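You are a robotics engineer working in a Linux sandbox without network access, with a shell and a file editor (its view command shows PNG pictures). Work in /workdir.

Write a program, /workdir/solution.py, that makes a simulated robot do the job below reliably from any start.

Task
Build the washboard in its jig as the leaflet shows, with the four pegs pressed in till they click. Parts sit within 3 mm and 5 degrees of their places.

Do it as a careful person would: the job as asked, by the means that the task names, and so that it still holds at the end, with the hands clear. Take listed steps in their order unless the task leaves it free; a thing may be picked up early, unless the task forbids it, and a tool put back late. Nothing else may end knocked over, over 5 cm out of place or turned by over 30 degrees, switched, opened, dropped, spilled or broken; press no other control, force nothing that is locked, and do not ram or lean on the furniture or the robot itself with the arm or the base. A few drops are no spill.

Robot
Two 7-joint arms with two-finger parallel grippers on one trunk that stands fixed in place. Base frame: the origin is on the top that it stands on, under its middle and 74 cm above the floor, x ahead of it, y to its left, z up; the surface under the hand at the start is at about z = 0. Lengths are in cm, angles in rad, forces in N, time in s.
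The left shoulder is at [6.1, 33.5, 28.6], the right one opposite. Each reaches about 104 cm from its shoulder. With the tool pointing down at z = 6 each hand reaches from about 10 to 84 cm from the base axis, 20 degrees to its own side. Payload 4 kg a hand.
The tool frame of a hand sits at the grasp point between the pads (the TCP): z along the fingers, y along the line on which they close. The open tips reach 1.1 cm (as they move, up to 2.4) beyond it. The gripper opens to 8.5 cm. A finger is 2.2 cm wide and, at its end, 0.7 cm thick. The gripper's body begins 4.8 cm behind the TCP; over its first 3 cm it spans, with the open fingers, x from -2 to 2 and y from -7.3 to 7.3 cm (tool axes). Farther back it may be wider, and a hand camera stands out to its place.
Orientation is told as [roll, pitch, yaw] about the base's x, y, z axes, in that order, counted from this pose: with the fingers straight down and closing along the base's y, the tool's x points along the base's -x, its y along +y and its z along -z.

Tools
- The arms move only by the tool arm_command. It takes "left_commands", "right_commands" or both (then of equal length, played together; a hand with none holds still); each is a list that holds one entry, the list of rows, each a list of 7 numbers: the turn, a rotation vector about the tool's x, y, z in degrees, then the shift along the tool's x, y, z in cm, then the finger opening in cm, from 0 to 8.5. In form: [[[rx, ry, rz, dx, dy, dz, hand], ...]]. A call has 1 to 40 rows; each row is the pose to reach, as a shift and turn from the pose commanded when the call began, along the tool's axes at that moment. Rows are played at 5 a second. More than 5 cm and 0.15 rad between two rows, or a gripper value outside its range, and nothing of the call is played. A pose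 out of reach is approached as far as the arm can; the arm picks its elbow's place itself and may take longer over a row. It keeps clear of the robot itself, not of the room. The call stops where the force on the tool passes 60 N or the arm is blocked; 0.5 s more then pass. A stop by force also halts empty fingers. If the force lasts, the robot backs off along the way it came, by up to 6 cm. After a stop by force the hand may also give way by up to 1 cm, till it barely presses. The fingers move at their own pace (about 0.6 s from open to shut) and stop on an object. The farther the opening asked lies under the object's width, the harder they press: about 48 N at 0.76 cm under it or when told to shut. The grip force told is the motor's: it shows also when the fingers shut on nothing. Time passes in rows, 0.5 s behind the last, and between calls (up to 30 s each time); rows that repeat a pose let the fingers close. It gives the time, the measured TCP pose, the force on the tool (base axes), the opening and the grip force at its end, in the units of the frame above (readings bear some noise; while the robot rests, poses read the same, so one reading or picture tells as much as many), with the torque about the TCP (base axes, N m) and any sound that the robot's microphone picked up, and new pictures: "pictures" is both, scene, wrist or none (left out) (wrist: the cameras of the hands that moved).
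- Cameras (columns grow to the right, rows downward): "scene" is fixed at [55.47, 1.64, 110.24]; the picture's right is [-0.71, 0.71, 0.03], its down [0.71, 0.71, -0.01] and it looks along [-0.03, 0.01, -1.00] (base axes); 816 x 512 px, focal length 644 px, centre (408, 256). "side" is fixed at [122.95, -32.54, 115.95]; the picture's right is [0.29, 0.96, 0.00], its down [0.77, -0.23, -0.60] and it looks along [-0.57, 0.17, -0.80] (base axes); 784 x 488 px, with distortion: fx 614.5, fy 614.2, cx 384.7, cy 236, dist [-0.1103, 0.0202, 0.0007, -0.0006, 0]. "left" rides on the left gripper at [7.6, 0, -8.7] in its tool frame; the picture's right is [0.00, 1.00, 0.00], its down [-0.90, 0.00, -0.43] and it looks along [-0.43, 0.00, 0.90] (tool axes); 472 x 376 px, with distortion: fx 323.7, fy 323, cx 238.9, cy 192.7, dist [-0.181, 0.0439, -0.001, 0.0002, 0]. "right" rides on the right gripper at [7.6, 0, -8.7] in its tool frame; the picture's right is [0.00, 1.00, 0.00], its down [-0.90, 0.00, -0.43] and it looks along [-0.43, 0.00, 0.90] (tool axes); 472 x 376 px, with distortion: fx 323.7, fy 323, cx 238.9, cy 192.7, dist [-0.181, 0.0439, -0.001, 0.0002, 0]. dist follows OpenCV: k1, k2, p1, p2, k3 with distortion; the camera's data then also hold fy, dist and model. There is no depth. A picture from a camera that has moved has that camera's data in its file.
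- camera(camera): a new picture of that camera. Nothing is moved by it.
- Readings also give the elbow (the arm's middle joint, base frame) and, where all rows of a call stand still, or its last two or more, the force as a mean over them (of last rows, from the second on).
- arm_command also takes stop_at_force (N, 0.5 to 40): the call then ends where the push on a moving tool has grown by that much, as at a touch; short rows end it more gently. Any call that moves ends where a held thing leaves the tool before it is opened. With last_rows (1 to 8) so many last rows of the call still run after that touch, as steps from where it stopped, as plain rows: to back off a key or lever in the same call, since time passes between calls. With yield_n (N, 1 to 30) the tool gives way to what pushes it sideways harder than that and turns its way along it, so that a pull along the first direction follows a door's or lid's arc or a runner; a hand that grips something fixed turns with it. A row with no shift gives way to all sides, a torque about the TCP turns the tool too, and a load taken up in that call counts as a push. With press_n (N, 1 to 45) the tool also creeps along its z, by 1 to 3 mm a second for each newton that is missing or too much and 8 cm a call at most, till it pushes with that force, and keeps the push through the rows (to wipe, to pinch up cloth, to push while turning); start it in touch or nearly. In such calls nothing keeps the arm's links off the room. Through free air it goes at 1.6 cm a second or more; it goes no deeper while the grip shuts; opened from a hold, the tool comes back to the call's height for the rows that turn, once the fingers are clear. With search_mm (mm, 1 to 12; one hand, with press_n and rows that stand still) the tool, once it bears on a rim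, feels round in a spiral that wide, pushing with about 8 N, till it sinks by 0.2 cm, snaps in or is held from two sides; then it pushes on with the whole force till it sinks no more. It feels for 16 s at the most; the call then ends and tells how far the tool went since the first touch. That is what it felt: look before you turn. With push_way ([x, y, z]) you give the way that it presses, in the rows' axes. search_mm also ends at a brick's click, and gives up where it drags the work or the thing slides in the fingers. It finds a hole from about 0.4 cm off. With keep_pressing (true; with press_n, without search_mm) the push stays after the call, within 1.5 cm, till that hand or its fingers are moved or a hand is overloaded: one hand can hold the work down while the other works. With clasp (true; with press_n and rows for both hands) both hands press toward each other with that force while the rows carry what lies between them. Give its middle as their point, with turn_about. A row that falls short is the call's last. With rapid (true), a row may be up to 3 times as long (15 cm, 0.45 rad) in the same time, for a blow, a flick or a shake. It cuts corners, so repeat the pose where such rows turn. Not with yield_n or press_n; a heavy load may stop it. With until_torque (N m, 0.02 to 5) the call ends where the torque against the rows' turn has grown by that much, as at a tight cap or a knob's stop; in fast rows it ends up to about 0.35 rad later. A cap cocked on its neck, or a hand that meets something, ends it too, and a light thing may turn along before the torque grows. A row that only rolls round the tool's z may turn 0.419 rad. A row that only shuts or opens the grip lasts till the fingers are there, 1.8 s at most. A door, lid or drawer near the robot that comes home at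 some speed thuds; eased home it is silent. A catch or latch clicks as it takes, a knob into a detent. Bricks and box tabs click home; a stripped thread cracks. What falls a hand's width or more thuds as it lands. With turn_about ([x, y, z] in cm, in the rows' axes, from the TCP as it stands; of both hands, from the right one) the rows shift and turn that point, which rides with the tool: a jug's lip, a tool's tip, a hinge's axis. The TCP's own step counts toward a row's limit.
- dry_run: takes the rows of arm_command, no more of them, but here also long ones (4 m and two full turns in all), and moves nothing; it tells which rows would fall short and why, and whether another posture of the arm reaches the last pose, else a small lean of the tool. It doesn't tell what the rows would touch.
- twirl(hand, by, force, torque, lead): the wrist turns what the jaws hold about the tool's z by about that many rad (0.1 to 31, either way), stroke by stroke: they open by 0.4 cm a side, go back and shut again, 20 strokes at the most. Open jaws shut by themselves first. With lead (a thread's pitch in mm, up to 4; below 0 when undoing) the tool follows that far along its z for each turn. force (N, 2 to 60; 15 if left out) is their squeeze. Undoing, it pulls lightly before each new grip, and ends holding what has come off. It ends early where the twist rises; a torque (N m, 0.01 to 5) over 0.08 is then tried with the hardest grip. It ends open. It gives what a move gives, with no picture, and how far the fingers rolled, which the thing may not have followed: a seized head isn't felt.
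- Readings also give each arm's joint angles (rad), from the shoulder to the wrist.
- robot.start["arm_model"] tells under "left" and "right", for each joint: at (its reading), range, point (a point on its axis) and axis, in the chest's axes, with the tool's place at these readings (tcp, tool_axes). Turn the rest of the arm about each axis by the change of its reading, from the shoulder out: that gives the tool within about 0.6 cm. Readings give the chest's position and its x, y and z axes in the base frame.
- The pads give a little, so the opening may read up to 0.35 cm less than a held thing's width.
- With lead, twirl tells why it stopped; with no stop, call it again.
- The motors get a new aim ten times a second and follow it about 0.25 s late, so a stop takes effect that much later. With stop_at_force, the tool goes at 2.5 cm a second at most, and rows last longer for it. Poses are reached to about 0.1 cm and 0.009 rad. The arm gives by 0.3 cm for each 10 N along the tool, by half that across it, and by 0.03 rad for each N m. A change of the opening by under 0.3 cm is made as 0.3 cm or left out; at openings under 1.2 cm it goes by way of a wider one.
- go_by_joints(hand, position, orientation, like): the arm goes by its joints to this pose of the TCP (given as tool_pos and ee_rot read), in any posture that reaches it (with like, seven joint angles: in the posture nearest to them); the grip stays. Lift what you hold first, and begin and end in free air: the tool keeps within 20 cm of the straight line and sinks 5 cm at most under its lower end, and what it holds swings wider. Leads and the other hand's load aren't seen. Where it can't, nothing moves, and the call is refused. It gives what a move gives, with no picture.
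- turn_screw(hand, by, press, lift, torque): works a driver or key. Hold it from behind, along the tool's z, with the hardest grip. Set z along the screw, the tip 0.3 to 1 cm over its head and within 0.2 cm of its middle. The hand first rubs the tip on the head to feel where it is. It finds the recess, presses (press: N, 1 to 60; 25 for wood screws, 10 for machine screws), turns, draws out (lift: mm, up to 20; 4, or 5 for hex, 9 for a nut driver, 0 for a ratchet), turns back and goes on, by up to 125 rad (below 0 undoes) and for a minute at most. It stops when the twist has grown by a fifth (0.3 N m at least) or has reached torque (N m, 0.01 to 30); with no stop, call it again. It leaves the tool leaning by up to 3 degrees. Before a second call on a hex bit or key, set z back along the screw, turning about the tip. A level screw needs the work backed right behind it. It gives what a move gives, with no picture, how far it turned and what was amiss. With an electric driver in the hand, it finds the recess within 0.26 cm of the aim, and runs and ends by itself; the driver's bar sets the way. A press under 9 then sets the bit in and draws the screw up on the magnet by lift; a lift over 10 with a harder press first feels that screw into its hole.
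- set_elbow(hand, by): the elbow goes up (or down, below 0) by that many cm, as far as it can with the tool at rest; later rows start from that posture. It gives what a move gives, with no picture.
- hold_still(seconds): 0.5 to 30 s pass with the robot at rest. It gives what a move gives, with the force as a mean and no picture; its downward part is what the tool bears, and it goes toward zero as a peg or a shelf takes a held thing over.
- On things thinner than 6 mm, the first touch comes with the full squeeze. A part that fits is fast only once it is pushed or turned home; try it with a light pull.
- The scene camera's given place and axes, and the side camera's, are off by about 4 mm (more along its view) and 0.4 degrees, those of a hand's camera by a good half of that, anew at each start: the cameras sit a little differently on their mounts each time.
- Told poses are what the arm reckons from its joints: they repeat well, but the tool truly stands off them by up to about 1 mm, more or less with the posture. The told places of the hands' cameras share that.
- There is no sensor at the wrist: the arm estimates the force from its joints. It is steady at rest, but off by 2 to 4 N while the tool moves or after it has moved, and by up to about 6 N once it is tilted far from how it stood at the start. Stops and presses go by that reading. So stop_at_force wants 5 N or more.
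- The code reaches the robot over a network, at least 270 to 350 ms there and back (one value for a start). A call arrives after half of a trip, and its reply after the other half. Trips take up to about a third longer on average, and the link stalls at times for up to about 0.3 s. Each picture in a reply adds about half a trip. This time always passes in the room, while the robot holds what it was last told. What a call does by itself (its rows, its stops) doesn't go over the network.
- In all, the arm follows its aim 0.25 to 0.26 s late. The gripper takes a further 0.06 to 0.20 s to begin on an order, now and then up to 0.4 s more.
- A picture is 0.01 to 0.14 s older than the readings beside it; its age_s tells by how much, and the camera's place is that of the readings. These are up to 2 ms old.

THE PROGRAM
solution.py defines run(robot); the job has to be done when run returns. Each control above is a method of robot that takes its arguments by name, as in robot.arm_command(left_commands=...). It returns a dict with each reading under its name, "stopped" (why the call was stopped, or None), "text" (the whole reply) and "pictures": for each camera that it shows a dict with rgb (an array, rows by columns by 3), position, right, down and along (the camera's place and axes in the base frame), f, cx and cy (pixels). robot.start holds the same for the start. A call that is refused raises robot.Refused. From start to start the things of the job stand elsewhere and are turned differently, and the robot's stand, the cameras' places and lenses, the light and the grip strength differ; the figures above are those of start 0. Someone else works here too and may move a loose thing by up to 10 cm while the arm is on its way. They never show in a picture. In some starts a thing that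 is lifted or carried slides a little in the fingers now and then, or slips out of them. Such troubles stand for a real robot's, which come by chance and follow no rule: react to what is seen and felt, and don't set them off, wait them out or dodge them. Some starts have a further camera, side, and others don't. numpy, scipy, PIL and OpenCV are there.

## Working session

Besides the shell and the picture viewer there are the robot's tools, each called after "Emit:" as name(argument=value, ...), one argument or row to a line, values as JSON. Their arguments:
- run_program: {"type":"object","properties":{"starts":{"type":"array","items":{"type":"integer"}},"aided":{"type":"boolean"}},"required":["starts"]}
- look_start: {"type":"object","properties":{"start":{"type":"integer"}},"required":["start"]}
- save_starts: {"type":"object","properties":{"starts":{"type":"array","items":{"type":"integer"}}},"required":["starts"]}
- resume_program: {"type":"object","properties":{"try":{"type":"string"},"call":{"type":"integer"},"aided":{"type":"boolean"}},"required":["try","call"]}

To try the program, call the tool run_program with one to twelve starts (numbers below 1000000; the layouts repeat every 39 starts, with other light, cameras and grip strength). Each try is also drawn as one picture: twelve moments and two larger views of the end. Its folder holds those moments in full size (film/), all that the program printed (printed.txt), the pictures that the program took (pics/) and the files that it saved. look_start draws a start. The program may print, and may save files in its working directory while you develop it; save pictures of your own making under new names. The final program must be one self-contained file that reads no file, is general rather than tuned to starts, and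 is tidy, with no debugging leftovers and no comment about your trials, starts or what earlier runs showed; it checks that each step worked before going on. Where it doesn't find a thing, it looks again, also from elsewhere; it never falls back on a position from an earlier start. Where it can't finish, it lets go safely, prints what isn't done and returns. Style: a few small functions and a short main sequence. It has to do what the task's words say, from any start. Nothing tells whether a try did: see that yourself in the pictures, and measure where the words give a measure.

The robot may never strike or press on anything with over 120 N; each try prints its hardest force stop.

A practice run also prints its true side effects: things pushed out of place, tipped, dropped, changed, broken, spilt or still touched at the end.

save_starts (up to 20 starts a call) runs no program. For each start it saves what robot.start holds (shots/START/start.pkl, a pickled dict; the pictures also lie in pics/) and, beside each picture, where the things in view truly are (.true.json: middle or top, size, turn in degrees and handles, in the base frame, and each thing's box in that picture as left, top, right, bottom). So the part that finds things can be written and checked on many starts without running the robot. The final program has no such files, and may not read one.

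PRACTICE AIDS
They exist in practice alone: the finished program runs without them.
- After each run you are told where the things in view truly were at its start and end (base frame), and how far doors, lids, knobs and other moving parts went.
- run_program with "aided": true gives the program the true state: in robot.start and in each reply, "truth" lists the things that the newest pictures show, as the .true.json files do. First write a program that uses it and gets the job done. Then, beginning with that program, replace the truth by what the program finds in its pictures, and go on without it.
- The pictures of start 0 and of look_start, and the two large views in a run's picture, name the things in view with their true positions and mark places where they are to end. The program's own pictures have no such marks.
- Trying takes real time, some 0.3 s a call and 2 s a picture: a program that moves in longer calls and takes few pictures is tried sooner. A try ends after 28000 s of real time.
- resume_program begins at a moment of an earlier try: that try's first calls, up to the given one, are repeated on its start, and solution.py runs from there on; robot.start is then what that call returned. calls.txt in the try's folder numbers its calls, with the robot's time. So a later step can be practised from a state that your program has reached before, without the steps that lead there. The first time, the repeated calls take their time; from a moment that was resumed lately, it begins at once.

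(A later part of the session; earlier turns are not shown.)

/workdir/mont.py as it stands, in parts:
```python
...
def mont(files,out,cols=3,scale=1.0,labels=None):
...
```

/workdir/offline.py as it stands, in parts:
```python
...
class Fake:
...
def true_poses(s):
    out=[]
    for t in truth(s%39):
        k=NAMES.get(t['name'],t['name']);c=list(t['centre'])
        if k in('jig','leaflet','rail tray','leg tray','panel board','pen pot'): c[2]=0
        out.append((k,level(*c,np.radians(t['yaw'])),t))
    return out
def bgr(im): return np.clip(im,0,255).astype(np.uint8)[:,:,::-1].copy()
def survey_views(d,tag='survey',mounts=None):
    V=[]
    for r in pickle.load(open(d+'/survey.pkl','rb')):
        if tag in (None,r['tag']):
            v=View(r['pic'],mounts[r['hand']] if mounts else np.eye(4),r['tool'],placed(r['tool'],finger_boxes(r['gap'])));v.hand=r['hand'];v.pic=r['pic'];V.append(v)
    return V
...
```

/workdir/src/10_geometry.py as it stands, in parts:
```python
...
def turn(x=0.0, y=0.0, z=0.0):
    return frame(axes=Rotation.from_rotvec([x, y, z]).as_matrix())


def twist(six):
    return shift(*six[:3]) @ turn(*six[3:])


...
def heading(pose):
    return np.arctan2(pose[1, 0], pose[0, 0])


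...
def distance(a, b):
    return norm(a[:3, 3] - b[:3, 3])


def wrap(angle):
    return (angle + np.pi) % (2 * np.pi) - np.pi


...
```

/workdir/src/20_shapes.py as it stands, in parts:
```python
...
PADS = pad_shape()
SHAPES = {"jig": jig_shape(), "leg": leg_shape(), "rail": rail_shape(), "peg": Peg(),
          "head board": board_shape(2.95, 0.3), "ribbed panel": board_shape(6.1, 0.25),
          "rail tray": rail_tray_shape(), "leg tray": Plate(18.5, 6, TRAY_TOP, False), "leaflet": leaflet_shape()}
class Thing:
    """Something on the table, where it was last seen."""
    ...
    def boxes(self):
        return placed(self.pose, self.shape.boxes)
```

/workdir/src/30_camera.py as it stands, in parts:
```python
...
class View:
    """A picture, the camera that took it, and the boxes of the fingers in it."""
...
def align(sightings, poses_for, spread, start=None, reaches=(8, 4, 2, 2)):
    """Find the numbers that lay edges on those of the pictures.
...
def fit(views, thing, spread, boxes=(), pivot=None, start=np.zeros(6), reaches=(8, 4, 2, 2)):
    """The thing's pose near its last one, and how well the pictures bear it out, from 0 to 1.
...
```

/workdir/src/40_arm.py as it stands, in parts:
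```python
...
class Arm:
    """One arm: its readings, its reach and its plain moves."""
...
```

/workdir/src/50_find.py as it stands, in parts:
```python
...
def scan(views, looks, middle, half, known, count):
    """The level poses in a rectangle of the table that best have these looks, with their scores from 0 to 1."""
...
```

```bash
cd /workdir && cat src/50_find.py src/60_work.py
```

```text
# ---------------------------------------------------------------- finding things

CELL = 1 / 3                                    # of the maps that things are looked for in
DARK, RED, GREY, PALE = (-1, 0, 0), (1, -1, 0), (-1, 0, 1), (-1, 1, 0)   # weights of log red, green and blue


def ring(inner, outer, z, counts, x=0.0, y=0.0):
    """Pairs of points, one on an inner and one on an outer rectangle."""
    pairs = []
    for side in (-1, 1):
        pairs += [((x + k, y + side * inner[1], z), (x + k, y + side * outer[1], z))
                  for k in np.linspace(-inner[0], inner[0], counts[0] + 2)[1:-1]]
        pairs += [((x + side * inner[0], y + k, z), (x + side * outer[0], y + k, z))
                  for k in np.linspace(-inner[1], inner[1], counts[1] + 2)[1:-1]]
    return pairs


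def cue(tint, contrast, share, *pairs):
    """In each pair of points the first has more of the tint, by about the contrast, in this share of the views."""
    return tint, contrast, share, np.concatenate(pairs).astype(float)


LABELS = [((x, 3, 1), (x, -3, 1)) for x in (-16.8, -16, -15.2, -14.4, 14.8, 15.6, 16.4, 17.2)]
LOOKS = {   # for each kind: the height of its frame, how many turns to try, and its cues
    "jig": (0, 180, cue(DARK, 0.5, 0.5, ring((18.2, 3.2), (19.8, 4.8), 0.5, (10, 4)), LABELS)),
    "leg": (1.8, 240, cue(DARK, 0.9, 0.5, *(ring((0.2, 0.25), (1.15, 1.2), 2.8, (1, 1), x) for x in MORTISES))),
    "head board": (7.3, 72, cue(RED, 0.4, 0.5, *(ring((2.4, 0), (3.8, 2.5), z, (3, 1)) for z in (5, 9, 13)))),
    "leaflet": (0, 90, cue(GREY, 0.4, 0.8, ring((19.5, 8.2), (22.5, 11.2), 0, (8, 4)),
                           *(ring((19.5, 0), (23, 6), z, (counts, 1), y=z / 2 - 9.4) for z, counts in ((8, 0), (16, 0), (24, 6))))),
    "ribbed panel": (7.3, 72, cue(GREY, 0.3, 0.8, *(ring((5.5, 0), (7, 2.5), z, (4, 1)) for z in (5, 9, 13)))),
    "rail": (9.4, 1, cue(DARK, 0.7, 0.6, ring((0, 0), (0.55, 0.55), 17.8, (1, 1))),
             cue(RED, 0.15, 0.9, *(ring((0.3, 0.3), (2.6, 2.6), z, (1, 1)) for z in (5, 10, 15)))),
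    "rail tray": (0, 120, cue(PALE, 0.1, 0.5, ring((5.9, 11.4), (7.1, 12.6), 0.6, (6, 10)))),
    "leg tray": (0, 120, cue(PALE, 0.1, 0.5, ring((17.9, 5.4), (19.1, 6.6), 0.6, (14, 5)))),
}


def tint_map(views, tinted, points, share):
    """The tint that a share of the views has at a grid of points; NaN where none shows them."""
    layers = np.sort([sample(image, view.pixels(points)) for view, image in zip(views, tinted)], axis=0)
    rank = np.maximum(np.isfinite(layers).sum(0, keepdims=True) - 1, 0) * (1 - share)
    return np.mean([np.take_along_axis(layers, k.astype(int), 0)[0] for k in (rank, rank + 0.5)], axis=0)


def scan(views, looks, middle, half, known, count):
    """The level poses in a rectangle of the table that best have these looks, with their scores from 0 to 1."""
    height, turns, *cues = looks
    yaws = np.arange(turns) * 2 * np.pi / turns
    corner, (rows, columns) = np.subtract(middle, half), (int(2 * size / CELL) for size in half)
    scores = np.zeros((turns, rows, columns), np.float32)
    for tint, contrast, share, pairs in cues:
        margin = int(norm(pairs[..., :2], axis=-1).max() / CELL) + 2
        ground = corner + CELL * (np.dstack(np.indices((rows + 2 * margin, columns + 2 * margin))) - margin)
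        tinted = [view.tinted(tint, known) / contrast for view in views]
        for z in np.unique(pairs[..., 2]):
            plane = tint_map(views, tinted, np.dstack([ground, np.full(ground.shape[:2], z)]), share)
            for yaw, score in zip(yaws, scores):
                for ends in np.rint(apply(turn(z=yaw), pairs[pairs[:, 0, 2] == z])[..., :2] / CELL).astype(int) + margin:
                    more, less = (plane[i:i + rows, j:j + columns] for i, j in ends)
                    score += np.fmin(np.fmax(more - less, 0), 1) / (len(pairs) * len(cues))
    best = scores.max(0)
    peaks = sorted(np.argwhere(best == cv2.dilate(best, np.ones((9, 9)))).tolist(), key=lambda peak: -best[tuple(peak)])
    return [(level(*corner + CELL * np.array([i, j]), height, yaws[scores[:, i, j].argmax()]), best[i, j])
            for i, j in peaks[:count]]


# ---------------------------------------------------------------- the bench

TABLE = box((50, 0, -10), (200, 200, 10))
RESTING = (0.4, 0.4, 0.01, 0.0005, 0.0005, 0.04)   # how far a thing that stands may be from where it was seen
IN_HAND = (0.4, 0.06, 0.4, 0.01, 0.06, 0.01)    # the same in the fingers, along and about the tool's axes
HOVER = 7.0


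class Bench:
    """The arms and all that is known of the things on the table."""

    def __init__(self, robot):
        self.robot = robot
        self.arms = [Arm(robot, "left"), Arm(robot, "right")]
        self.things = []

    def all(self, kind, built=None):
        return [thing for thing in self.things if thing.kind == kind and built in (None, thing.built)]

    def boxes(self, *but):
        return [one for thing in self.things if thing not in but for one in thing.boxes()]

    def solids(self, *but):
        return [TABLE, *self.boxes(*but)]

    def rest_pose(self, arm):
        side = np.sign(arm.shoulder[1])
        return level(*(arm.shoulder[:2] + [34, 8 * side]), 40, side * np.pi / 2) @ DOWN

    def travel(self, arm, pose):
        """Take the arm to the pose clear of everything, with the other arm out of the way."""
        for other in self.arms:
            if other is not arm and distance(other.aim, self.rest_pose(other)) > 1:
                self.travel_alone(other, self.rest_pose(other))
        self.travel_alone(arm, pose)

    def travel_alone(self, arm, pose):
        poses = route(arm, arm.aim, pose, self.solids(arm.load))
        if poses is None:
            raise Stuck(f"the {arm.hand} arm has no free way")
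        arm.arrive(poses)

    def measure(self, views, thing, spread=RESTING):
        """Correct the pose of a thing; True if the pictures bear it out."""
        pose, support = fit(views, thing, spread, self.boxes(thing))
        if support > 0.4:
            thing.pose = pose
        return support > 0.4

    def measure_load(self, arm, view):
        """Correct how the load sits in the hand; True if the picture bears it out."""
        arm.load.pose = view.tool @ arm.hold
        pose, support = fit([view], arm.load, IN_HAND, self.boxes(arm.load), pivot=view.tool)
        if support > 0.4:
            arm.load.pose, arm.hold = pose, inv(view.tool) @ pose
        return support > 0.4


# ---------------------------------------------------------------- grasps

WIDTHS = {"leg": 3.2, "rail": 2.4, "head board": 0.6, "ribbed panel": 0.6, "peg": 2 * PEG_HEAD}


def grasps(thing):
    """Ways to take the thing: tool poses in its frame, each with what speaks against it."""
    tips = shift(z=-tip_reach(WIDTHS[thing.kind]))
    ways = (np.eye(4), turn(z=np.pi))
    if thing.kind == "leg":
        return [(shift(x, z=-0.6) @ way @ DOWN @ tips, 0.1 * abs(x)) for x in (0, -1.5, 1.5, -3, 3) for way in ways]
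    if thing.kind == "peg":
        return [(shift(z=0.15) @ turn(z=yaw) @ DOWN @ tips, 0) for yaw in np.arange(0, 2 * np.pi, np.pi / 12)]
    top = RAIL_END - 3.3 if thing.kind == "rail" else BOARD_HALF_HEIGHT - 1.0
    return [(shift(z=top) @ way @ DOWN @ turn(y=tilt), abs(tilt)) for way in ways for tilt in (0, -0.25, 0.25)]


def plan(bench, thing, goals, lift, depth):
    """The best arm, grasp and goal for moving the thing."""
    opening = WIDTHS[thing.kind] + 1.2
    solids, options = bench.solids(thing), []
    for arm, (grasp, cost), goal in product(bench.arms, grasps(thing), range(len(goals))):
        take, put = thing.pose @ grasp, goals[goal] @ grasp
        room = arm.posture(np.array([take, shift(z=lift) @ take, put, shift(z=depth + 1) @ put]))[3].min()
        if room > 0:
            if thing.kind == "rail":
                cost += 2 * hidden((shift(z=2) @ put @ arm.camera)[:3, 3], apply(goals[goal], [[x, 0, -4.5] for x in (-1.3, 1.3)]), solids).mean()
            options.append((cost - min(room, 0.6), arm, grasp, goal, take, put))
    for _, arm, grasp, goal, take, put in sorted(options, key=lambda option: option[0]):
        if arm.clearance(np.array([take, shift(z=2) @ take, put]), opening, solids).min() > 0.05:
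            return arm, grasp, goal
    raise Stuck(f"no way to grasp the {thing.kind}")


def raised(arm, pose, by):
    return arm.drawn_in((shift(z=by) @ pose)[None])[0]


def pick(bench, thing, arm, grasp, lift):
    arm.opening = WIDTHS[thing.kind] + 2.5
    bench.travel(arm, raised(arm, thing.pose @ grasp, HOVER + (2 if thing.kind == "rail" else 0)))
    if not bench.measure([arm.look()], thing):
        raise Stuck(f"the {thing.kind} is not where it was")
    arm.opening = WIDTHS[thing.kind] + 1.2
    take = thing.pose @ grasp
    arm.go(raised(arm, take, 6 if thing.kind == "rail" else 3.5))
    if not arm.feel(take, 10, step=0.4):
        raise Stuck(f"the fingers met something beside the {thing.kind}")
    arm.set_opening(0)
    if abs(arm.gap - WIDTHS[thing.kind] + 0.15) > 0.3:
        raise Stuck(f"the fingers missed the {thing.kind}")
    arm.load, arm.hold = thing, inv(arm.pose) @ thing.pose
    arm.hold[1, 3] = 0
    arm.go(shift(z=lift) @ arm.aim, step=1)


def release(arm):
    arm.set_opening(WIDTHS[arm.load.kind] + 1.2)
    arm.load = None


def put(bench, arm, where, supports, depth, hover):
    thing = arm.load
    bench.travel(arm, raised(arm, where() @ inv(arm.hold), depth + hover))
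    for height in (depth + 1.0, depth + 0.3):
        view = arm.look()
        if not bench.measure_load(arm, view):
            raise Stuck(f"the {thing.kind} has moved in the hand")
        for support in supports:
            bench.measure([view], support)
        arm.go(shift(z=height) @ where() @ inv(arm.hold))
    if thing.kind == "peg":
        for k in range(14):
            arm.play([shift(z=-0.2) @ arm.aim] * 3)
            print("   peg z", thing.pose[2, 3] - where()[2, 3], arm.reply.get(arm.hand + "_mean force"))
            if arm.reading("contact_force")[2] > 45:
                break
        arm.go(shift(z=0.05) @ arm.pose)
    elif not arm.feel(shift(z=-0.1) @ where() @ inv(arm.hold), 15, 0.15 if depth < 5 else 0.3):
        left = thing.pose[2, 3] - where()[2, 3]
        raise Stuck(f"the {thing.kind} stopped {left:.2f} cm short")
    release(arm)
    arm.go(shift(z=4) @ arm.aim)
    arm.opening = 5
    arm.go(raised(arm, arm.aim, 4))
    thing.pose = where()
    bench.measure([arm.look()], thing, (0.4, 0.4, 0.1, 0.01, 0.01, 0.04))
    thing.built = True


def move(bench, thing, where, variants, supports, lift, depth, hover=4):
    if thing.built:
        return
    checkpoint(bench)
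    arm, grasp, k = plan(bench, thing, [where() @ variant for variant in variants], lift, depth)
    pick(bench, thing, arm, grasp, lift)
    put(bench, arm, lambda: where() @ variants[k], supports, depth, hover)


EITHER_WAY = [np.eye(4), turn(z=np.pi)]


def between(a, b, z):
    along = b[:3, 3] - a[:3, 3]
    return level(*(a[:2, 3] + b[:2, 3]) / 2, z, np.arctan2(along[1], along[0]))


def build(bench):
    jig, = bench.all("jig")
    lower, upper = sorted(bench.all("leg"), key=lambda leg: norm((leg.pose - jig.pose)[:2, 3]) + leg.pose[2, 3])
    move(bench, lower, lambda: jig.pose @ shift(z=JIG_TOP + 1), [np.eye(4)], [jig], 2, 1.2)
    rails = bench.all("rail")
    for rail, x in zip(rails, MORTISES):
        move(bench, rail, lambda: lower.pose @ shift(x, z=1 + RAIL_BODY), EITHER_WAY, [lower], 2.5, 1.9, 5)
    for kind, pair in (("head board", rails[:2]), ("ribbed panel", rails[2:])):
        move(bench, bench.all(kind)[0], lambda: between(pair[0].pose, pair[1].pose, lower.pose[2, 3] + 1 + BOARD_HALF_HEIGHT), EITHER_WAY, pair, 3, 15, 2)
    def top():
        tops = np.array([apply(rail.pose, RAIL_END * UP) for rail in rails])
        xs = np.array(MORTISES) - np.mean(MORTISES)
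        along = xs @ tops
        return level(*tops.mean(0)[:2], tops[:, 2].mean() - 0.9, np.arctan2(along[1], along[0])) @ shift(-np.mean(MORTISES))
    move(bench, upper, top, [np.eye(4)], rails, 2, 1.9)
    for rail, peg in zip(rails, bench.all("peg")):
        move(bench, peg, lambda: rail.pose @ shift(z=RAIL_END + 0.1), [turn(z=yaw) for yaw in np.arange(0, 6.2, np.pi / 2)], [rail], 2, 1.3, 3)
```

```bash
cd /workdir && cat dev/log.py dev/aided.py dev/collect.py offline.py t_scan.py showfit.py tr.py mont.py t_pads.py; ls runs runs/014_start0 shots/0 shots/0/pics
```

```text
# ======== DEV HOOKS
import pickle as _pk, os as _os
np.set_printoptions(precision=2,suppress=True,linewidth=200)
_N=[0]; _B=[None]
def _s(T):
    u=untwist(T); return '[%.2f %.2f %.2f | %.1f %.1f %.1f]'%(*u[:3],*np.degrees(u[3:]))
def _t(T):
    l,y=lean_and_yaw(T); return '[%.2f %.2f %.2f | lean %.1f %.1f yaw %.1f]'%(*T[:3,3],*np.degrees(l[:2]),np.degrees(y))
_play=Arm.play
def _logplay(self,poses,**o):
    ok=_play(self,poses,**o);r=self.reply;h=self.hand
    ex=[l for l in r['text'].split('\n') if not l.startswith(('left_','right_','time','chest','left joints allow','right joints allow','stops so'))]
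    e=untwist(inv(poses[-1])@self.pose)
    print('  t%.0f %s n%d %s err[%.2f %.2f %.2f|%.1f %.1f %.1f] F%s gap %.2f/%.0f q3=%.1f q7=%.1f'%(r['time'],h[0],len(poses),_t(self.pose),*e[:3],*np.degrees(e[3:]),r[h+'_contact_force'],self.gap,r[h+'_grasp_force'],r[h+'_joint angles'][2],r[h+'_joint angles'][6]),o or '',' | '.join(ex)[:400])
    return ok
Arm.play=_logplay
_look=Arm.look
def _loglook(self):
    v=_look(self);_N[0]+=1;v.n=_N[0]
    return v
Arm.look=_loglook
_vinit=View.__init__
def _loginit(self,picture,*a,**k):
    _vinit(self,picture,*a,**k);self.pic=picture
View.__init__=_loginit
_fit=fit;_F=[0]
def fit(views,thing,spread,boxes=(),pivot=None,**k):
    pose,sup=_fit(views,thing,spread,boxes,pivot,**k)
    if _QUIET[0]: return pose,sup
    pv=thing.pose if pivot is None else pivot
    _F[0]+=1
    print('    fit#%d %s%s views %s sup %.2f -> %s delta %s'%(_F[0],thing.kind,'' if pivot is None else ' INHAND',[getattr(v,'n',0) for v in views],sup,_s(pose),_s(inv(pv)@pose@inv(thing.pose)@pv)))
    for v in views:
        if not hasattr(v,'saved') and hasattr(v,'n'):
            v.saved=1;_pk.dump(dict(pic=v.pic,mount=inv(v.told)@v.pose,tool=v.tool,fingers=v.fingers),open('view%03d.pkl'%v.n,'wb'))
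    _FITS.append(dict(views=[getattr(v,'n',0) for v in views],kind=thing.kind,prior=thing.pose,pose=pose,sup=sup,spread=spread,boxes=list(boxes),pivot=pivot,k=k))
    _pk.dump(_FITS,open('fits.pkl','wb'))
    return pose,sup
_FITS=[];_QUIET=[0]

class _Counted:
    def __init__(s,robot,n=0): s._r=robot;s.n=n;s.start=robot.start;s.Refused=robot.Refused
    def __getattr__(s,k):
        f=getattr(s._r,k)
        def g(*a,**kw):
            s.n+=1;return f(*a,**kw)
        return g
def checkpoint(bench):
    r=bench.robot
    def strip(o): return {k:v for k,v in vars(o).items() if k not in('robot','arms','shape')}
    things=[(t.kind,strip(t)) for t in bench.things]
    st=dict(things=things,arms=[{**strip(a),'reply':{k:v for k,v in a.reply.items() if k not in('pictures','truth')},'load':bench.things.index(a.load) if a.load else None} for a in bench.arms],n=r.n,bench={k:v for k,v in strip(bench).items() if k not in ('things','views')})
    _pk.dump(st,open('ck%03d.pkl'%r.n,'wb'));print('== checkpoint',r.n,[t.kind for t in bench.things if t.built][-1:])
def restore(robot,st):
    b=Bench.__new__(Bench);b.robot=_Counted(robot,st['n']);b.things=[];b.arms=[];b.views=[];vars(b).update(st.get('bench',{}))
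    for k,d in st['things']:
        t=Thing(k,d['pose']);vars(t).update(d);b.things.append(t)
    for d in st['arms']:
        a=Arm.__new__(Arm);vars(a).update(d);a.robot=b.robot;a.load=None if d['load'] is None else b.things[d['load']];b.arms.append(a)
    return b
def run(robot):
    robot=_Counted(robot);bench=Bench(robot);print('can read workdir',_os.path.exists('/workdir/NOTES.md'),_os.cpu_count())
    names={'washboard jig':'jig','washboard leg':'leg','washboard rail':'rail','peg':'peg','head board':'head board','ribbed panel':'ribbed panel'}
    tr=robot.start['truth']; tr=tr['things'] if isinstance(tr,dict) else tr
    for t in tr:
        if t['name'] in names:
            k=names[t['name']];c=list(t['centre'])
            if k=='jig': c[2]=0
            bench.things.append(Thing(k,level(*c,np.radians(t['yaw']))))
    for arm in bench.arms:
        arm.go(shift(z=40-arm.pose[2,3])@arm.drawn_in(arm.pose[None])[0])
    for arm in bench.arms:
        arm.go_by_joints(bench.rest_pose(arm));print(arm.reading('joint angles'),arm.posture(arm.pose[None])[0],arm.reply['time'])
    # calibration
    jig,=bench.all('jig')
    for arm in bench.arms:
        views=[]
        b=np.arctan2(*(jig.pose[:3,3]-arm.shoulder)[1::-1])
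        for yaw in (1.0,np.pi-.7,np.pi+.7,2*np.pi-1.0)[::int(np.sign(arm.shoulder[1]))]:
            bench.travel(arm,arm.drawn_in((level(*(jig.pose[:2,3]+[6,0]),22,b+yaw)@DOWN)[None])[0]);views.append(arm.look())
        things=[jig,*bench.all('leg')]
        x=np.zeros(6+4*len(things))
        for reaches in ((8,4),(2,2,2)):
            items=[(v,t,k) for v in views for k,t in enumerate(things)]
            S=[sighting(v,t,t.pose,bench.boxes(t)) for v,t,k in items]
            items=[i for i,s in zip(items,S) if len(s[1])>10];S=[s for s in S if len(s[1])>10]
            def pf(x):
                M=twist(x[:6]);P=[t.pose@level(*x[6+4*k:10+4*k]) for k,t in enumerate(things)]
                return [inv(v.told@M)@P[k] for v,t,k in items]
            x,sup=align(S,pf,[.25]*3+[.005]*3+[.3,.3,.02,.03]*len(things),x,reaches)
        arm.mount=twist(x[:6]);print('mount',_s(arm.mount),x[3:6]*1000,x[6:],sup)
    try: build(bench)
    except Stuck as e: print('STUCK',e)
import pickle as _pk
SURVEY=[(42,36,40,-90,0),(66,28,36,180,0.45),(62,10,36,180,0.3),(46,8,38,80,0),(30,20,40,180,0)]
CLOSE=True
def run(robot):
    bench=Bench(robot);out=[]
    def look(arm,tag):
        pic=robot.camera(camera=arm.hand)['pictures'][arm.hand];tool=View(pic).told@inv(arm.camera)
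        out.append(dict(pic=pic,hand=arm.hand,tool=tool,gap=arm.gap,tag=tag,pose=arm.pose))
    tr=robot.start['truth']; tr=tr['things'] if isinstance(tr,dict) else tr
    for arm in bench.arms:
        arm.play(line(arm.aim,arm.drawn_in((shift(z=38-arm.pose[2,3])@arm.pose)[None])[0],3));print(arm.pose[:3,3])
    def poses(arm):
        side=np.sign(arm.shoulder[1])
        return [level(x,side*y,z,side*np.radians(yaw))@DOWN@turn(y=t) for x,y,z,yaw,t in SURVEY]
    bench.rest_pose=lambda arm:poses(arm)[0]
    for arm in bench.arms:
        arm.go_by_joints(poses(arm)[0]);print(arm.reading('joint angles'),arm.reply['time']);arm.go(poses(arm)[0])
    for t in tr:
        if 'leaflet' in t['name']:
            L=Thing('leg',level(*t['centre'],np.radians(t['yaw'])));L.shape=Shape(box((0,3,0),(21,7,13.3)));bench.things.append(L)
    jig=[t for t in tr if 'jig' in t['name']]
    for arm in bench.arms:
        for p in poses(arm):
            bench.travel(arm,p);look(arm,'survey')
        if CLOSE and jig:
            c=np.array(jig[0]['centre'][:2])+[9,3];b=np.arctan2(*(c-arm.shoulder[:2])[::-1])
            try:
                for yaw in (1.0,np.pi-.7,np.pi+.7,2*np.pi-1.0)[::int(np.sign(arm.shoulder[1]))]:
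                    bench.travel(arm,arm.drawn_in((level(*c,22,b+yaw)@DOWN)[None])[0]);look(arm,'close')
            except Stuck as e: print(e)
        print(arm.reply['time'])
    _pk.dump(out,open('survey.pkl','wb'))
"""dev helpers: the program's code in a namespace + fake robot from saved starts"""
import sys,pickle,numpy as np,cv2,glob,os,time
exec(''.join(open(f).read() for f in sorted(glob.glob('/workdir/src/[0-9]*.py'))))
from tr import truth
from mont import mont
np.set_printoptions(precision=2,suppress=True,linewidth=200)
class Fake:
    Refused=Exception
    def __init__(s,n): s.start=pickle.load(open(f'/workdir/shots/{n%39}/start.pkl','rb'))
NAMES={'washboard jig':'jig','washboard leg':'leg','washboard rail':'rail','washboard leaflet':'leaflet','rail board':'rail tray','leg board':'leg tray'}
def true_poses(s):
    out=[]
    for t in truth(s%39):
        k=NAMES.get(t['name'],t['name']);c=list(t['centre'])
        if k in('jig','leaflet','rail tray','leg tray','panel board','pen pot'): c[2]=0
        out.append((k,level(*c,np.radians(t['yaw'])),t))
    return out
def bgr(im): return np.clip(im,0,255).astype(np.uint8)[:,:,::-1].copy()
def survey_views(d,tag='survey',mounts=None):
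    V=[]
    for r in pickle.load(open(d+'/survey.pkl','rb')):
        if tag in (None,r['tag']):
            v=View(r['pic'],mounts[r['hand']] if mounts else np.eye(4),r['tool'],placed(r['tool'],finger_boxes(r['gap'])));v.hand=r['hand'];v.pic=r['pic'];V.append(v)
    return V
def calib(views,things,others=[],verbose=False):
    x=np.zeros(6+3*len(things))
    def poses(x): return [t.pose@level(*x[6+3*k:8+3*k],0,x[8+3*k]) for k,t in enumerate(things)]
    for reaches in ((6,4),(3,2),(2,2)):
        P=poses(x)
        for v in views: v.pose=v.told@twist(x[:6])
        items=[(v,k,sighting(v,t,P[k],[b for o in things+others if o is not t for b in o.boxes()])) for v in views for k,t in enumerate(things)]
        items=[i for i in items if len(i[2][1])>10]
        def pf(x):
            M=twist(x[:6]);P=poses(x)
            return [inv(v.told@M)@P[k] for v,k,_ in items]
        x,sup=align([i[2] for i in items],pf,[.25]*3+[.005]*3+[.3,.3,.03]*len(things),x,reaches)
    return x,sup
from offline import *
kinds=sys.argv[2:] or list(LOOKS)
for d in sorted(glob.glob('runs/%s*'%sys.argv[1])):
    s=int(d.split('start')[1]);V=survey_views(d);T=true_poses(s);known=[]
    for k in LOOKS:
        t0=time.time();C=scan(V,LOOKS[k],(45,-5),(40,50),known,30) if k in kinds or k=='leaflet' else [];out=[];used=set()
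        for kk,p,t in T:
            if kk!=k: continue
            if k!='leaflet': known+=Thing(k,p).boxes()
            if not C: continue
            i=int(np.argmin([distance(c,p) for c,_ in C]));c,sc=C[i];used.add(i)
            e=np.degrees(wrap(heading(c)-heading(p)))
            out.append('#%d %.2f d%.1f'%(i,sc,distance(c,p))+(' y%.0f'%e if k!='rail' else ''))
        if k=='leaflet': known+=Thing(k,C[0][0]).boxes()
        o=[(i,c,sc) for i,(c,sc) in enumerate(C) if i not in used and all(distance(c,C[j][0])>6 for j in used)][:1]
        if k in kinds: print(s,k,' | '.join(out),' other',['#%d %.2f %s'%(i,sc,c[:2,3].round()) for i,c,sc in o],'%.1fs'%(time.time()-t0))
import sys,pickle,numpy as np,cv2,glob,os
src=''.join(open(f).read() for f in sorted(glob.glob('/workdir/src/[0-9]*.py')))
exec(src)
from mont import mont
def loadview(d,n):
    r=pickle.load(open(f'{d}/view{n:03d}.pkl','rb'));v=View(r['pic'],r['mount'],r['tool'],r['fingers']);v.pic=r['pic'];v.n=n;return v
def bgr(im): return np.clip(im,0,255).astype(np.uint8)[:,:,::-1].copy()
def draw(v,items,z=2,im=None):
    if im is None: im=cv2.resize(bgr(v.pic['rgb']),None,fx=z,fy=z,interpolation=cv2.INTER_CUBIC)
    for th,pose,boxes in items:
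        _,e=sighting(v,th,pose,boxes)
        if not len(e): continue
        uv,n,w=nearest_edges(v,e,inv(v.pose)@pose,2);p=v.pixels(apply(pose,e[:,0]))
        for a,b,c in zip(p,uv,w):
            cv2.circle(im,tuple(((a+.5)*z*16-8).astype(int)),20,(0,255,0) if np.linalg.norm(a-b)<.8 and c>.2 else (255,0,255),-1,cv2.LINE_AA,4)
    return im
if __name__=='__main__':
    d=glob.glob(f'/workdir/runs/{sys.argv[1]}*')[0];F=pickle.load(open(d+'/fits.pkl','rb'));ims=[];L=[]
    for a in sys.argv[2:]:
        fs=[F[int(k)-1] for k in a.split('+')]
        v=loadview(d,fs[0]['views'][0]);ims.append(draw(v,[(Thing(f['kind'],f['pose']),f['pose'],f['boxes']) for f in fs],2));L.append(a)
    mont(ims,'/workdir/v/a.png',2 if len(ims)>1 else 1,.8 if len(ims)>1 else 1,L)
import json,pickle,glob,numpy as np
def truth(s):
    out={}
    for f in glob.glob(f'/workdir/shots/{s}/pics/*.true.json'):
        for t in json.load(open(f))['things']:
            out[(t['name'],tuple(t['centre']))]=t
    return list(out.values())
import sys,cv2,numpy as np
def mont(files,out,cols=3,scale=1.0,labels=None):
    ims=[]
    for i,f in enumerate(files):
        im=cv2.imread(f) if isinstance(f,str) else f.copy()
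        if im is None: continue
        if scale!=1: im=cv2.resize(im,None,fx=scale,fy=scale,interpolation=cv2.INTER_AREA if scale<1 else cv2.INTER_CUBIC)
        cv2.putText(im,labels[i] if labels else (f[-30:] if isinstance(f,str) else str(i)),(3,14),0,0.45,(0,255,255),1)
        ims.append(im)
    h=max(i.shape[0] for i in ims);w=max(i.shape[1] for i in ims)
    rows=(len(ims)+cols-1)//cols
    M=np.zeros((rows*h,cols*w,3),np.uint8)
    for k,i in enumerate(ims): M[k//cols*h:k//cols*h+i.shape[0],k%cols*w:k%cols*w+i.shape[1]]=i
    cv2.imwrite(out,M)
if __name__=='__main__':
    mont(sys.argv[4:],sys.argv[1],int(sys.argv[2]),float(sys.argv[3]))
from offline import *
for s in range(39):
    r=Fake(s)
    for h in('left','right'):
        a=Arm(r,h);v=View(r.start['pictures'][h])
        x,sup=align([(v,PADS.edges)],lambda x:[inv(a.camera@twist(x))],[.25]*3+[.005]*3,None,(16,12,8,4,2,2))
        if sup[:3].min()<.6 or s in(0,3,5,11,17,23): print(s,h,x[:3],x[3:]*1000,sup)
runs:
003_start6
004_start6
005_start13
006_start12
007_start12
008_start12
009_start12
010_start12
011_start12
012_start12
013_start12
013_start6
014_start0
014_start11
014_start17
014_start23
014_start3
014_start5

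runs/014_start0:
calls.txt
film
film.png
pics
printed.txt
solution.py
survey.pkl

shots/0:
pics
start.pkl

shots/0/pics:
000_left.json
000_left.png
000_left.true.json
000_right.json
000_right.png
000_right.true.json
000_scene.json
000_scene.png
000_scene.true.json
000_side.json
000_side.png
000_side.true.json
```

View /workdir/start0/pics/000_scene.png

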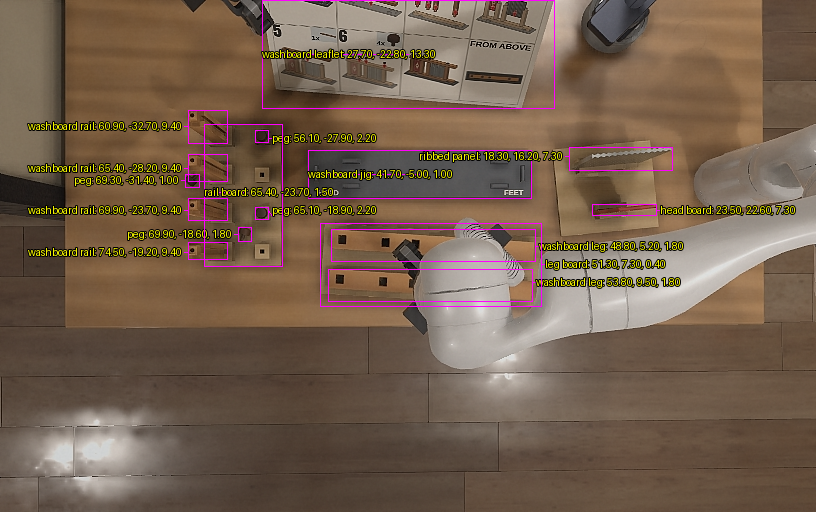

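View /workdir/start0/pics/000_side.png

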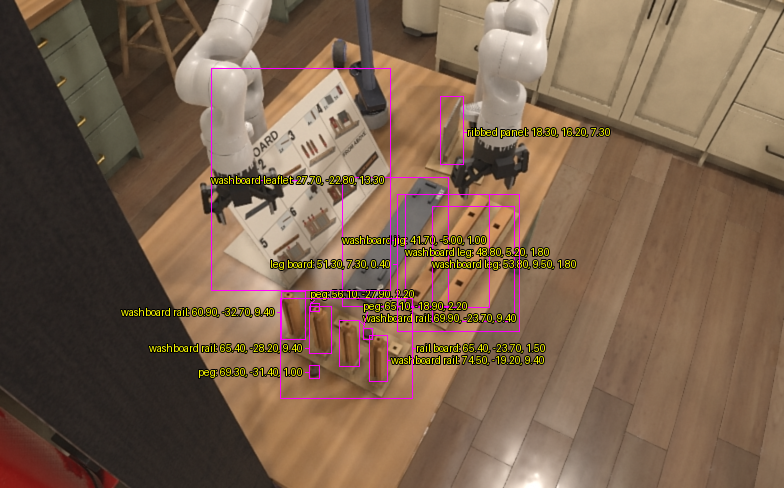

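```bash
cd /workdir && python3 - <<'E'
from offline import *
from collections import defaultdict
D=defaultdict(list)
for s in range(39):
    for k,p,t in true_poses(s): D[k].append((s,t))
for k,v in D.items():
    print(k,len(v),v[0][1].get('size'),[ (s,np.round(t['centre']).tolist()) for s,t in v][:8] if k not in SHAPES else '')
print(D['peg'][0][1]); print(D['peg'][1][1])
E
```

```text
jig 39 [38.0, 8.0, 2.0] 
leg 78 [34.0, 3.2, 2.0] 
rail 156 [2.4, 2.4, 16.8] 
head board 39 [5.9, 0.6, 12.9] 
ribbed panel 39 [12.2, 0.6, 12.9] 
peg 156 [1.9, 1.9, 2.4] 
leg tray 39 [37.0, 12.0, 0.8] 
leaflet 35 [42.0, 19.3, 26.5] 
rail tray 37 [13.0, 24.0, 2.9] 
pen pot 5 [8.0, 8.0, 9.8] [(5, [44.0, -73.0, 5.0]), (8, [44.0, -73.0, 5.0]), (25, [44.0, -73.0, 5.0]), (29, [44.0, -73.0, 5.0]), (34, [44.0, -73.0, 5.0])]
panel board 1 [17.0, 15.0, 3.2] [(34, [20.0, 19.0, 2.0])]
{'name': 'peg', 'centre': [69.9, -18.6, 1.8], 'size': [1.9, 1.9, 2.4], 'yaw': -152.0, 'tilt': 90, 'foot_top_z': [0.8, 2.7], 'box': [29, 234, 46, 252]}
{'name': 'peg', 'centre': [65.1, -18.9, 2.2], 'size': [1.9, 1.9, 2.4], 'yaw': 135.0, 'tilt': 0, 'foot_top_z': [1.0, 3.4], 'box': [16, 209, 32, 226]}
```

```bash
cd /workdir && python3 - <<'E'
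from offline import *
V=survey_views('runs/014_start5')
mont([bgr(v.pic['rgb']) for v in V],'v/a.png',4,.8,[v.hand+str(i%5) for i,v in enumerate(V)])
E
```

```text
(no output)
```

View /workdir/v/a.png

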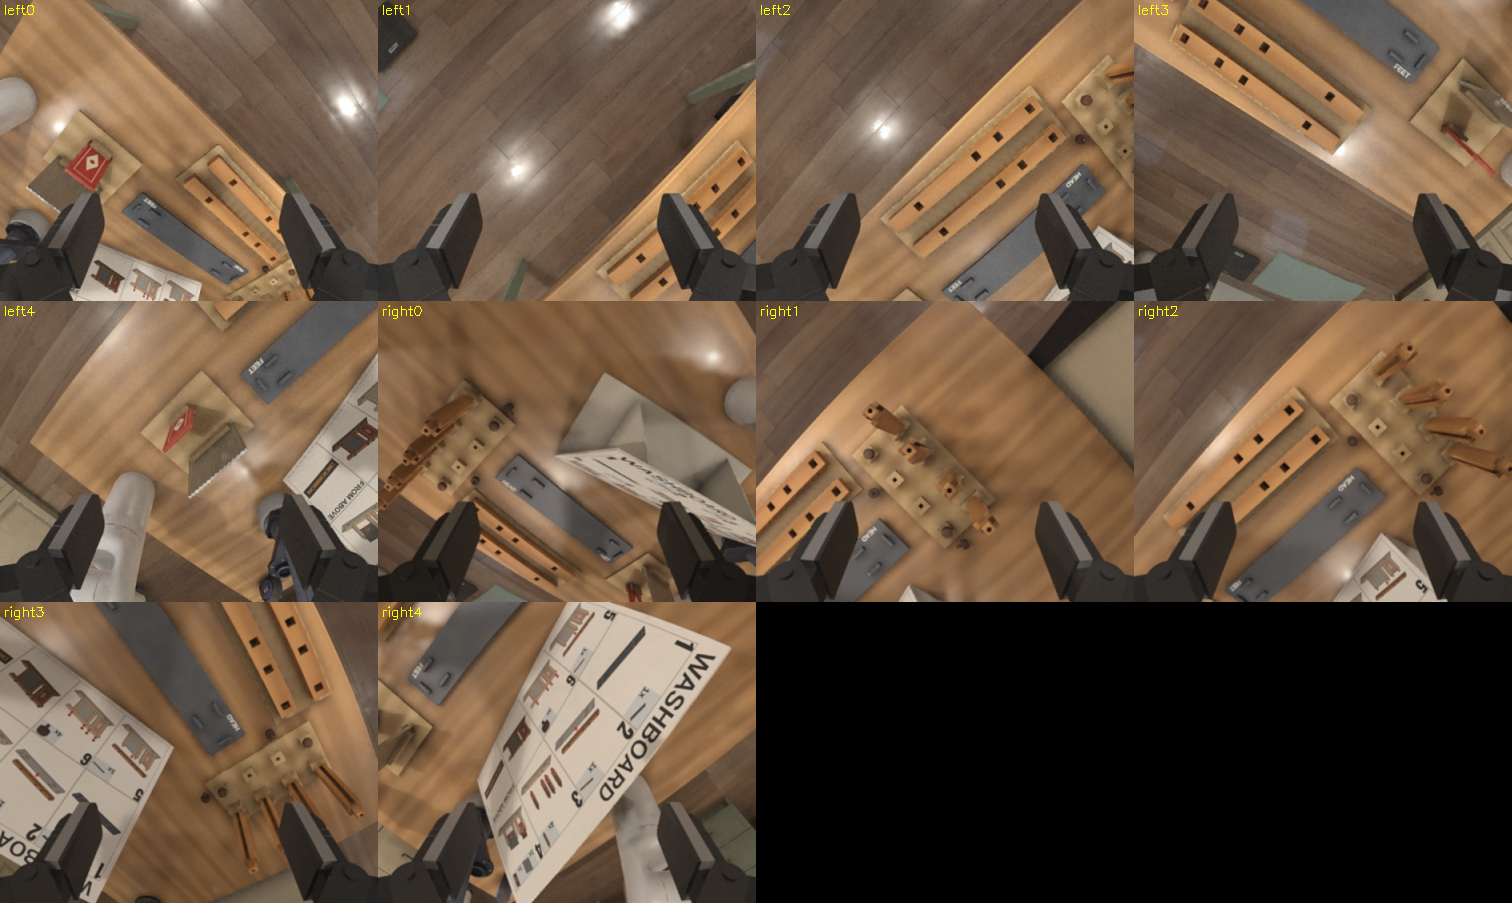

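```bash
cd /workdir && cat > t_find.py <<'E'
from offline import *
kinds=sys.argv[2:]
def padmount(r,h):
    a=Arm(r,h);v=View(r.start['pictures'][h])
    x,sup=align([(v,PADS.edges)],lambda x:[inv(a.camera@twist(x))],[.25]*3+[.005]*3,None,(16,12,8,4,2,2))
    return twist(x)
SP={'jig':(.5,.5,.01,1e-4,1e-4,.04),'leg':(.5,.5,.01,1e-4,1e-4,.04),'head board':(.5,.5,.01,.03,1e-4,.1),'ribbed panel':(.5,.5,.01,.03,1e-4,.1),'rail':(.5,.5,.01,.01,.01,.2),'rail tray':(.5,.5,.01,1e-4,1e-4,.04),'leg tray':(.5,.5,.01,1e-4,1e-4,.04)}
for d in sorted(glob.glob('runs/%s*'%sys.argv[1])):
    s=int(d.split('start')[1]);r=Fake(s);V=survey_views(d,mounts={h:padmount(r,h) for h in('left','right')});T=true_poses(s);known=[]
    for k in ['jig','leg','head board','leaflet','rail tray','rail','ribbed panel','leg tray']:
        t0=time.time();tp=[p for kk,p,t in T if kk==k]
        C=scan(V,LOOKS[k],(45,-5),(40,50),known,{'rail':12,'ribbed panel':16}.get(k,4))
        out=[]
        if k=='leaflet': known+=Thing(k,C[0][0]).boxes();continue
        t1=time.time()
        for i,(c,sc) in enumerate(C):
            pose,sup=max((fit(V,Thing(k,c@turn(z=y)),SP[k],known,reaches=(6,3,2)) for y in (np.arange(6)*np.pi/6 if k=='rail' else [0])),key=lambda f:f[1])
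            j=int(np.argmin([distance(pose,p) for p in tp])) if tp else None
            e=distance(pose,tp[j]) if tp else 99
            out.append(('*%.2f/%.2f d%.2f y%.1f'%(sc,sup,e,np.degrees(wrap(2*(heading(pose)-heading(tp[j])))/2)) if e<1 else '%.2f/%.2f'%(sc,sup)))
        if 'tray' not in k:
            for p in tp: known+=Thing(k,p).boxes()
        print(s,k,' | '.join(out),'%.1fs %.1fs'%(t1-t0,time.time()-t1))
E
python3 t_find.py 014
```

```text
0 jig *0.73/0.76 d0.24 y0.0 | 0.50/0.18 | 0.45/0.24 | 0.45/0.53 1.4s 0.1s
0 leg *1.00/0.83 d0.18 y0.2 | *1.00/0.76 d0.23 y0.2 | 0.55/0.60 | 0.55/0.21 0.7s 0.2s
0 head board 0.95/0.35 | 0.36/0.24 | 0.32/0.18 | 0.27/0.16 0.5s 0.1s
0 rail tray *0.59/0.65 d0.33 y0.1 | 0.39/0.21 | 0.38/0.21 | 0.37/0.42 0.8s 0.1s
0 rail *0.92/0.78 d0.28 y-0.2 | *0.90/0.70 d0.29 y0.4 | *0.88/0.64 d0.22 y-0.2 | *0.81/0.76 d0.29 y0.5 | 0.61/0.17 | 0.55/0.08 | 0.53/0.14 | 0.53/0.18 | 0.51/0.16 | 0.48/0.14 | 0.45/0.16 | 0.44/0.25 0.4s 2.2s
0 ribbed panel 0.51/0.31 | 0.48/0.18 | 0.48/0.12 | 0.47/0.14 | 0.47/0.35 | 0.47/0.25 | 0.42/0.24 | *0.41/0.67 d0.07 y-0.9 | 0.40/0.23 | 0.37/0.15 | 0.34/0.21 | 0.34/0.10 | 0.33/0.14 | 0.31/0.09 | 0.31/0.25 | 0.31/0.15 0.6s 0.4s
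0 leg tray *0.46/0.62 d0.20 y0.4 | 0.36/0.11 | 0.35/0.27 | 0.34/0.49 0.8s 0.2s
11 jig *0.68/0.80 d0.15 y0.3 | 0.44/0.07 | 0.44/0.10 | 0.43/0.09 1.3s 0.2s
11 leg *1.00/0.94 d0.21 y0.2 | *0.99/0.89 d0.21 y0.2 | 0.57/0.21 | 0.56/0.43 0.7s 0.2s
11 head board *0.94/0.60 d0.50 y0.1 | 0.47/0.20 | 0.42/0.23 | 0.41/0.21 0.5s 0.1s
11 rail tray *0.56/0.55 d0.18 y0.2 | 0.43/0.33 | 0.41/0.15 | 0.38/0.24 0.7s 0.1s
11 rail *0.93/0.89 d0.17 y-0.3 | *0.91/0.83 d0.17 y-0.1 | *0.72/0.79 d0.14 y-1.3 | *0.68/0.84 d0.13 y-0.8 | 0.57/0.19 | 0.55/0.19 | 0.46/0.18 | 0.45/0.20 | 0.42/0.26 | 0.41/0.14 | 0.40/0.15 | 0.40/0.14 0.4s 2.1s
11 ribbed panel *0.75/0.80 d0.19 y0.6 | 0.52/0.18 | 0.52/0.23 | 0.44/0.04 | 0.41/0.08 | 0.38/0.11 | 0.38/0.05 | 0.37/0.09 | 0.35/0.05 | 0.35/0.15 | 0.34/0.03 | 0.34/0.02 | 0.34/0.04 | 0.33/0.12 | 0.33/0.03 | 0.32/0.18 0.7s 0.5s
11 leg tray 0.32/0.25 | *0.32/0.71 d0.23 y0.2 | 0.27/0.28 | 0.27/0.13 0.9s 0.2s
17 jig *0.70/0.73 d0.10 y-0.1 | 0.48/0.41 | 0.47/0.46 | 0.43/0.03 1.2s 0.2s
17 leg *0.99/0.96 d0.05 y0.3 | *0.99/0.94 d0.06 y0.3 | 0.56/0.24 | 0.54/0.59 0.7s 0.2s
17 head board *0.89/0.47 d0.36 y0.4 | 0.30/0.34 | 0.30/0.27 | 0.29/0.26 0.5s 0.1s
17 rail tray *0.52/0.63 d0.03 y0.2 | 0.40/0.22 | 0.36/0.56 | 0.33/0.38 0.7s 0.1s
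17 rail *0.83/0.82 d0.04 y-0.4 | *0.82/0.82 d0.05 y-1.1 | *0.79/0.76 d0.05 y-0.2 | *0.70/0.85 d0.06 y-0.5 | 0.50/0.24 | 0.49/0.20 | 0.48/0.26 | 0.45/0.29 | 0.44/0.26 | 0.43/0.17 | 0.39/0.12 | 0.37/0.22 0.4s 2.1s
17 ribbed panel 0.75/0.27 | 0.61/0.32 | 0.58/0.28 | 0.56/0.21 | 0.38/0.23 | 0.37/0.20 | 0.37/0.20 | 0.33/0.07 | 0.31/0.26 | 0.31/0.21 | 0.31/0.08 | 0.30/0.02 | 0.30/0.11 | 0.30/0.07 | 0.30/0.10 | 0.30/0.08 0.6s 0.4s
17 leg tray *0.43/0.74 d0.03 y0.2 | 0.30/0.11 | 0.28/0.17 | 0.28/0.04 0.8s 0.2s
23 jig *0.72/0.73 d0.08 y0.2 | 0.48/0.36 | 0.48/0.27 | 0.48/0.16 1.2s 0.2s
23 leg *0.98/0.86 d0.11 y0.3 | *0.96/0.87 d0.08 y-0.4 | 0.59/0.30 | 0.58/0.28 0.6s 0.2s
23 head board *0.83/0.78 d0.01 y0.9 | 0.37/0.40 | 0.36/0.33 | 0.33/0.18 0.5s 0.1s
23 rail tray *0.57/0.47 d0.09 y0.7 | 0.44/0.27 | 0.42/0.22 | 0.40/0.40 0.7s 0.2s
23 rail *0.92/0.81 d0.13 y0.2 | *0.91/0.68 d0.16 y90.0 | *0.89/0.74 d0.11 y0.3 | *0.86/0.89 d0.08 y-0.1 | 0.48/0.19 | 0.45/0.21 | 0.40/0.27 | 0.40/0.30 | 0.39/0.21 | 0.39/0.27 | 0.38/0.27 | 0.36/0.27 0.4s 2.2s
23 ribbed panel *0.66/0.74 d0.13 y0.7 | 0.62/0.25 | 0.61/0.27 | 0.59/0.27 | 0.42/0.21 | 0.42/0.00 | 0.40/0.02 | 0.39/0.07 | 0.35/0.04 | 0.34/0.07 | 0.34/0.11 | 0.34/0.23 | 0.33/0.16 | 0.31/0.09 | 0.30/0.09 | 0.30/0.10 0.6s 0.5s
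23 leg tray *0.61/0.58 d0.08 y0.2 | 0.43/0.02 | 0.42/0.22 | 0.35/0.01 0.8s 0.2s
3 jig *0.73/0.55 d0.03 y-0.0 | 0.49/0.40 | 0.46/0.31 | 0.42/0.21 1.1s 0.2s
3 leg *1.00/0.97 d0.12 y-0.1 | *1.00/0.93 d0.11 y-0.3 | 0.59/0.26 | 0.53/0.41 0.7s 0.2s
3 head board *0.95/0.60 d0.36 y0.4 | 0.43/0.15 | 0.34/0.36 | 0.34/0.24 0.6s 0.1s
3 rail tray *0.59/0.51 d0.09 y-0.1 | 0.45/0.20 | 0.37/0.23 | 0.37/0.33 0.6s 0.1s
3 rail *0.83/0.81 d0.09 y-0.6 | *0.81/0.73 d0.06 y0.4 | *0.80/0.57 d0.14 y-89.7 | *0.74/0.63 d0.06 y3.9 | 0.47/0.15 | 0.46/0.20 | 0.43/0.13 | 0.41/0.27 | 0.40/0.20 | 0.40/0.37 | 0.38/0.23 | 0.38/0.12 0.4s 2.1s
3 ribbed panel *0.62/0.76 d0.06 y0.5 | 0.57/0.18 | 0.55/0.23 | 0.51/0.30 | 0.44/0.12 | 0.40/0.01 | 0.37/0.02 | 0.36/0.15 | 0.31/0.06 | 0.31/0.13 | 0.31/0.12 | 0.30/0.08 | 0.29/0.03 | 0.29/0.20 | 0.28/0.08 | 0.28/0.04 0.7s 0.5s
3 leg tray 0.32/0.40 | *0.30/0.63 d0.08 y-0.5 | 0.30/0.30 | 0.28/0.04 0.7s 0.2s
5 jig *0.76/0.71 d0.14 y-0.1 | 0.47/0.30 | 0.47/0.44 | 0.42/0.12 1.1s 0.1s
5 leg *1.00/0.83 d0.11 y0.1 | *1.00/0.83 d0.11 y0.1 | *1.00/0.79 d0.09 y0.1 | 0.57/0.11 0.7s 0.2s
5 head board *0.92/0.78 d0.15 y0.2 | 0.33/0.24 | 0.33/0.22 | 0.29/0.31 0.5s 0.1s
5 rail tray *0.55/0.53 d0.15 y0.1 | 0.41/0.22 | 0.39/0.50 | 0.38/0.29 0.7s 0.1s
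5 rail *0.90/0.62 d0.15 y-1.4 | *0.83/0.57 d0.11 y-0.5 | *0.74/0.56 d0.15 y-2.2 | *0.56/0.56 d0.08 y0.5 | 0.50/0.11 | 0.48/0.18 | 0.47/0.21 | 0.46/0.16 | 0.46/0.22 | 0.43/0.28 | 0.43/0.05 | 0.42/0.25 0.4s 2.0s
5 ribbed panel 0.54/0.20 | 0.52/0.31 | 0.49/0.27 | *0.46/0.57 d0.28 y0.2 | 0.45/0.35 | 0.41/0.07 | 0.41/0.04 | 0.40/0.21 | 0.38/0.26 | 0.35/0.14 | 0.35/0.15 | 0.35/0.06 | 0.34/0.09 | 0.30/0.20 | 0.30/0.19 | 0.30/0.36 0.7s 0.4s
5 leg tray *0.51/0.57 d0.12 y0.1 | 0.37/0.17 | 0.37/0.10 | 0.37/0.07 0.7s 0.1s
```

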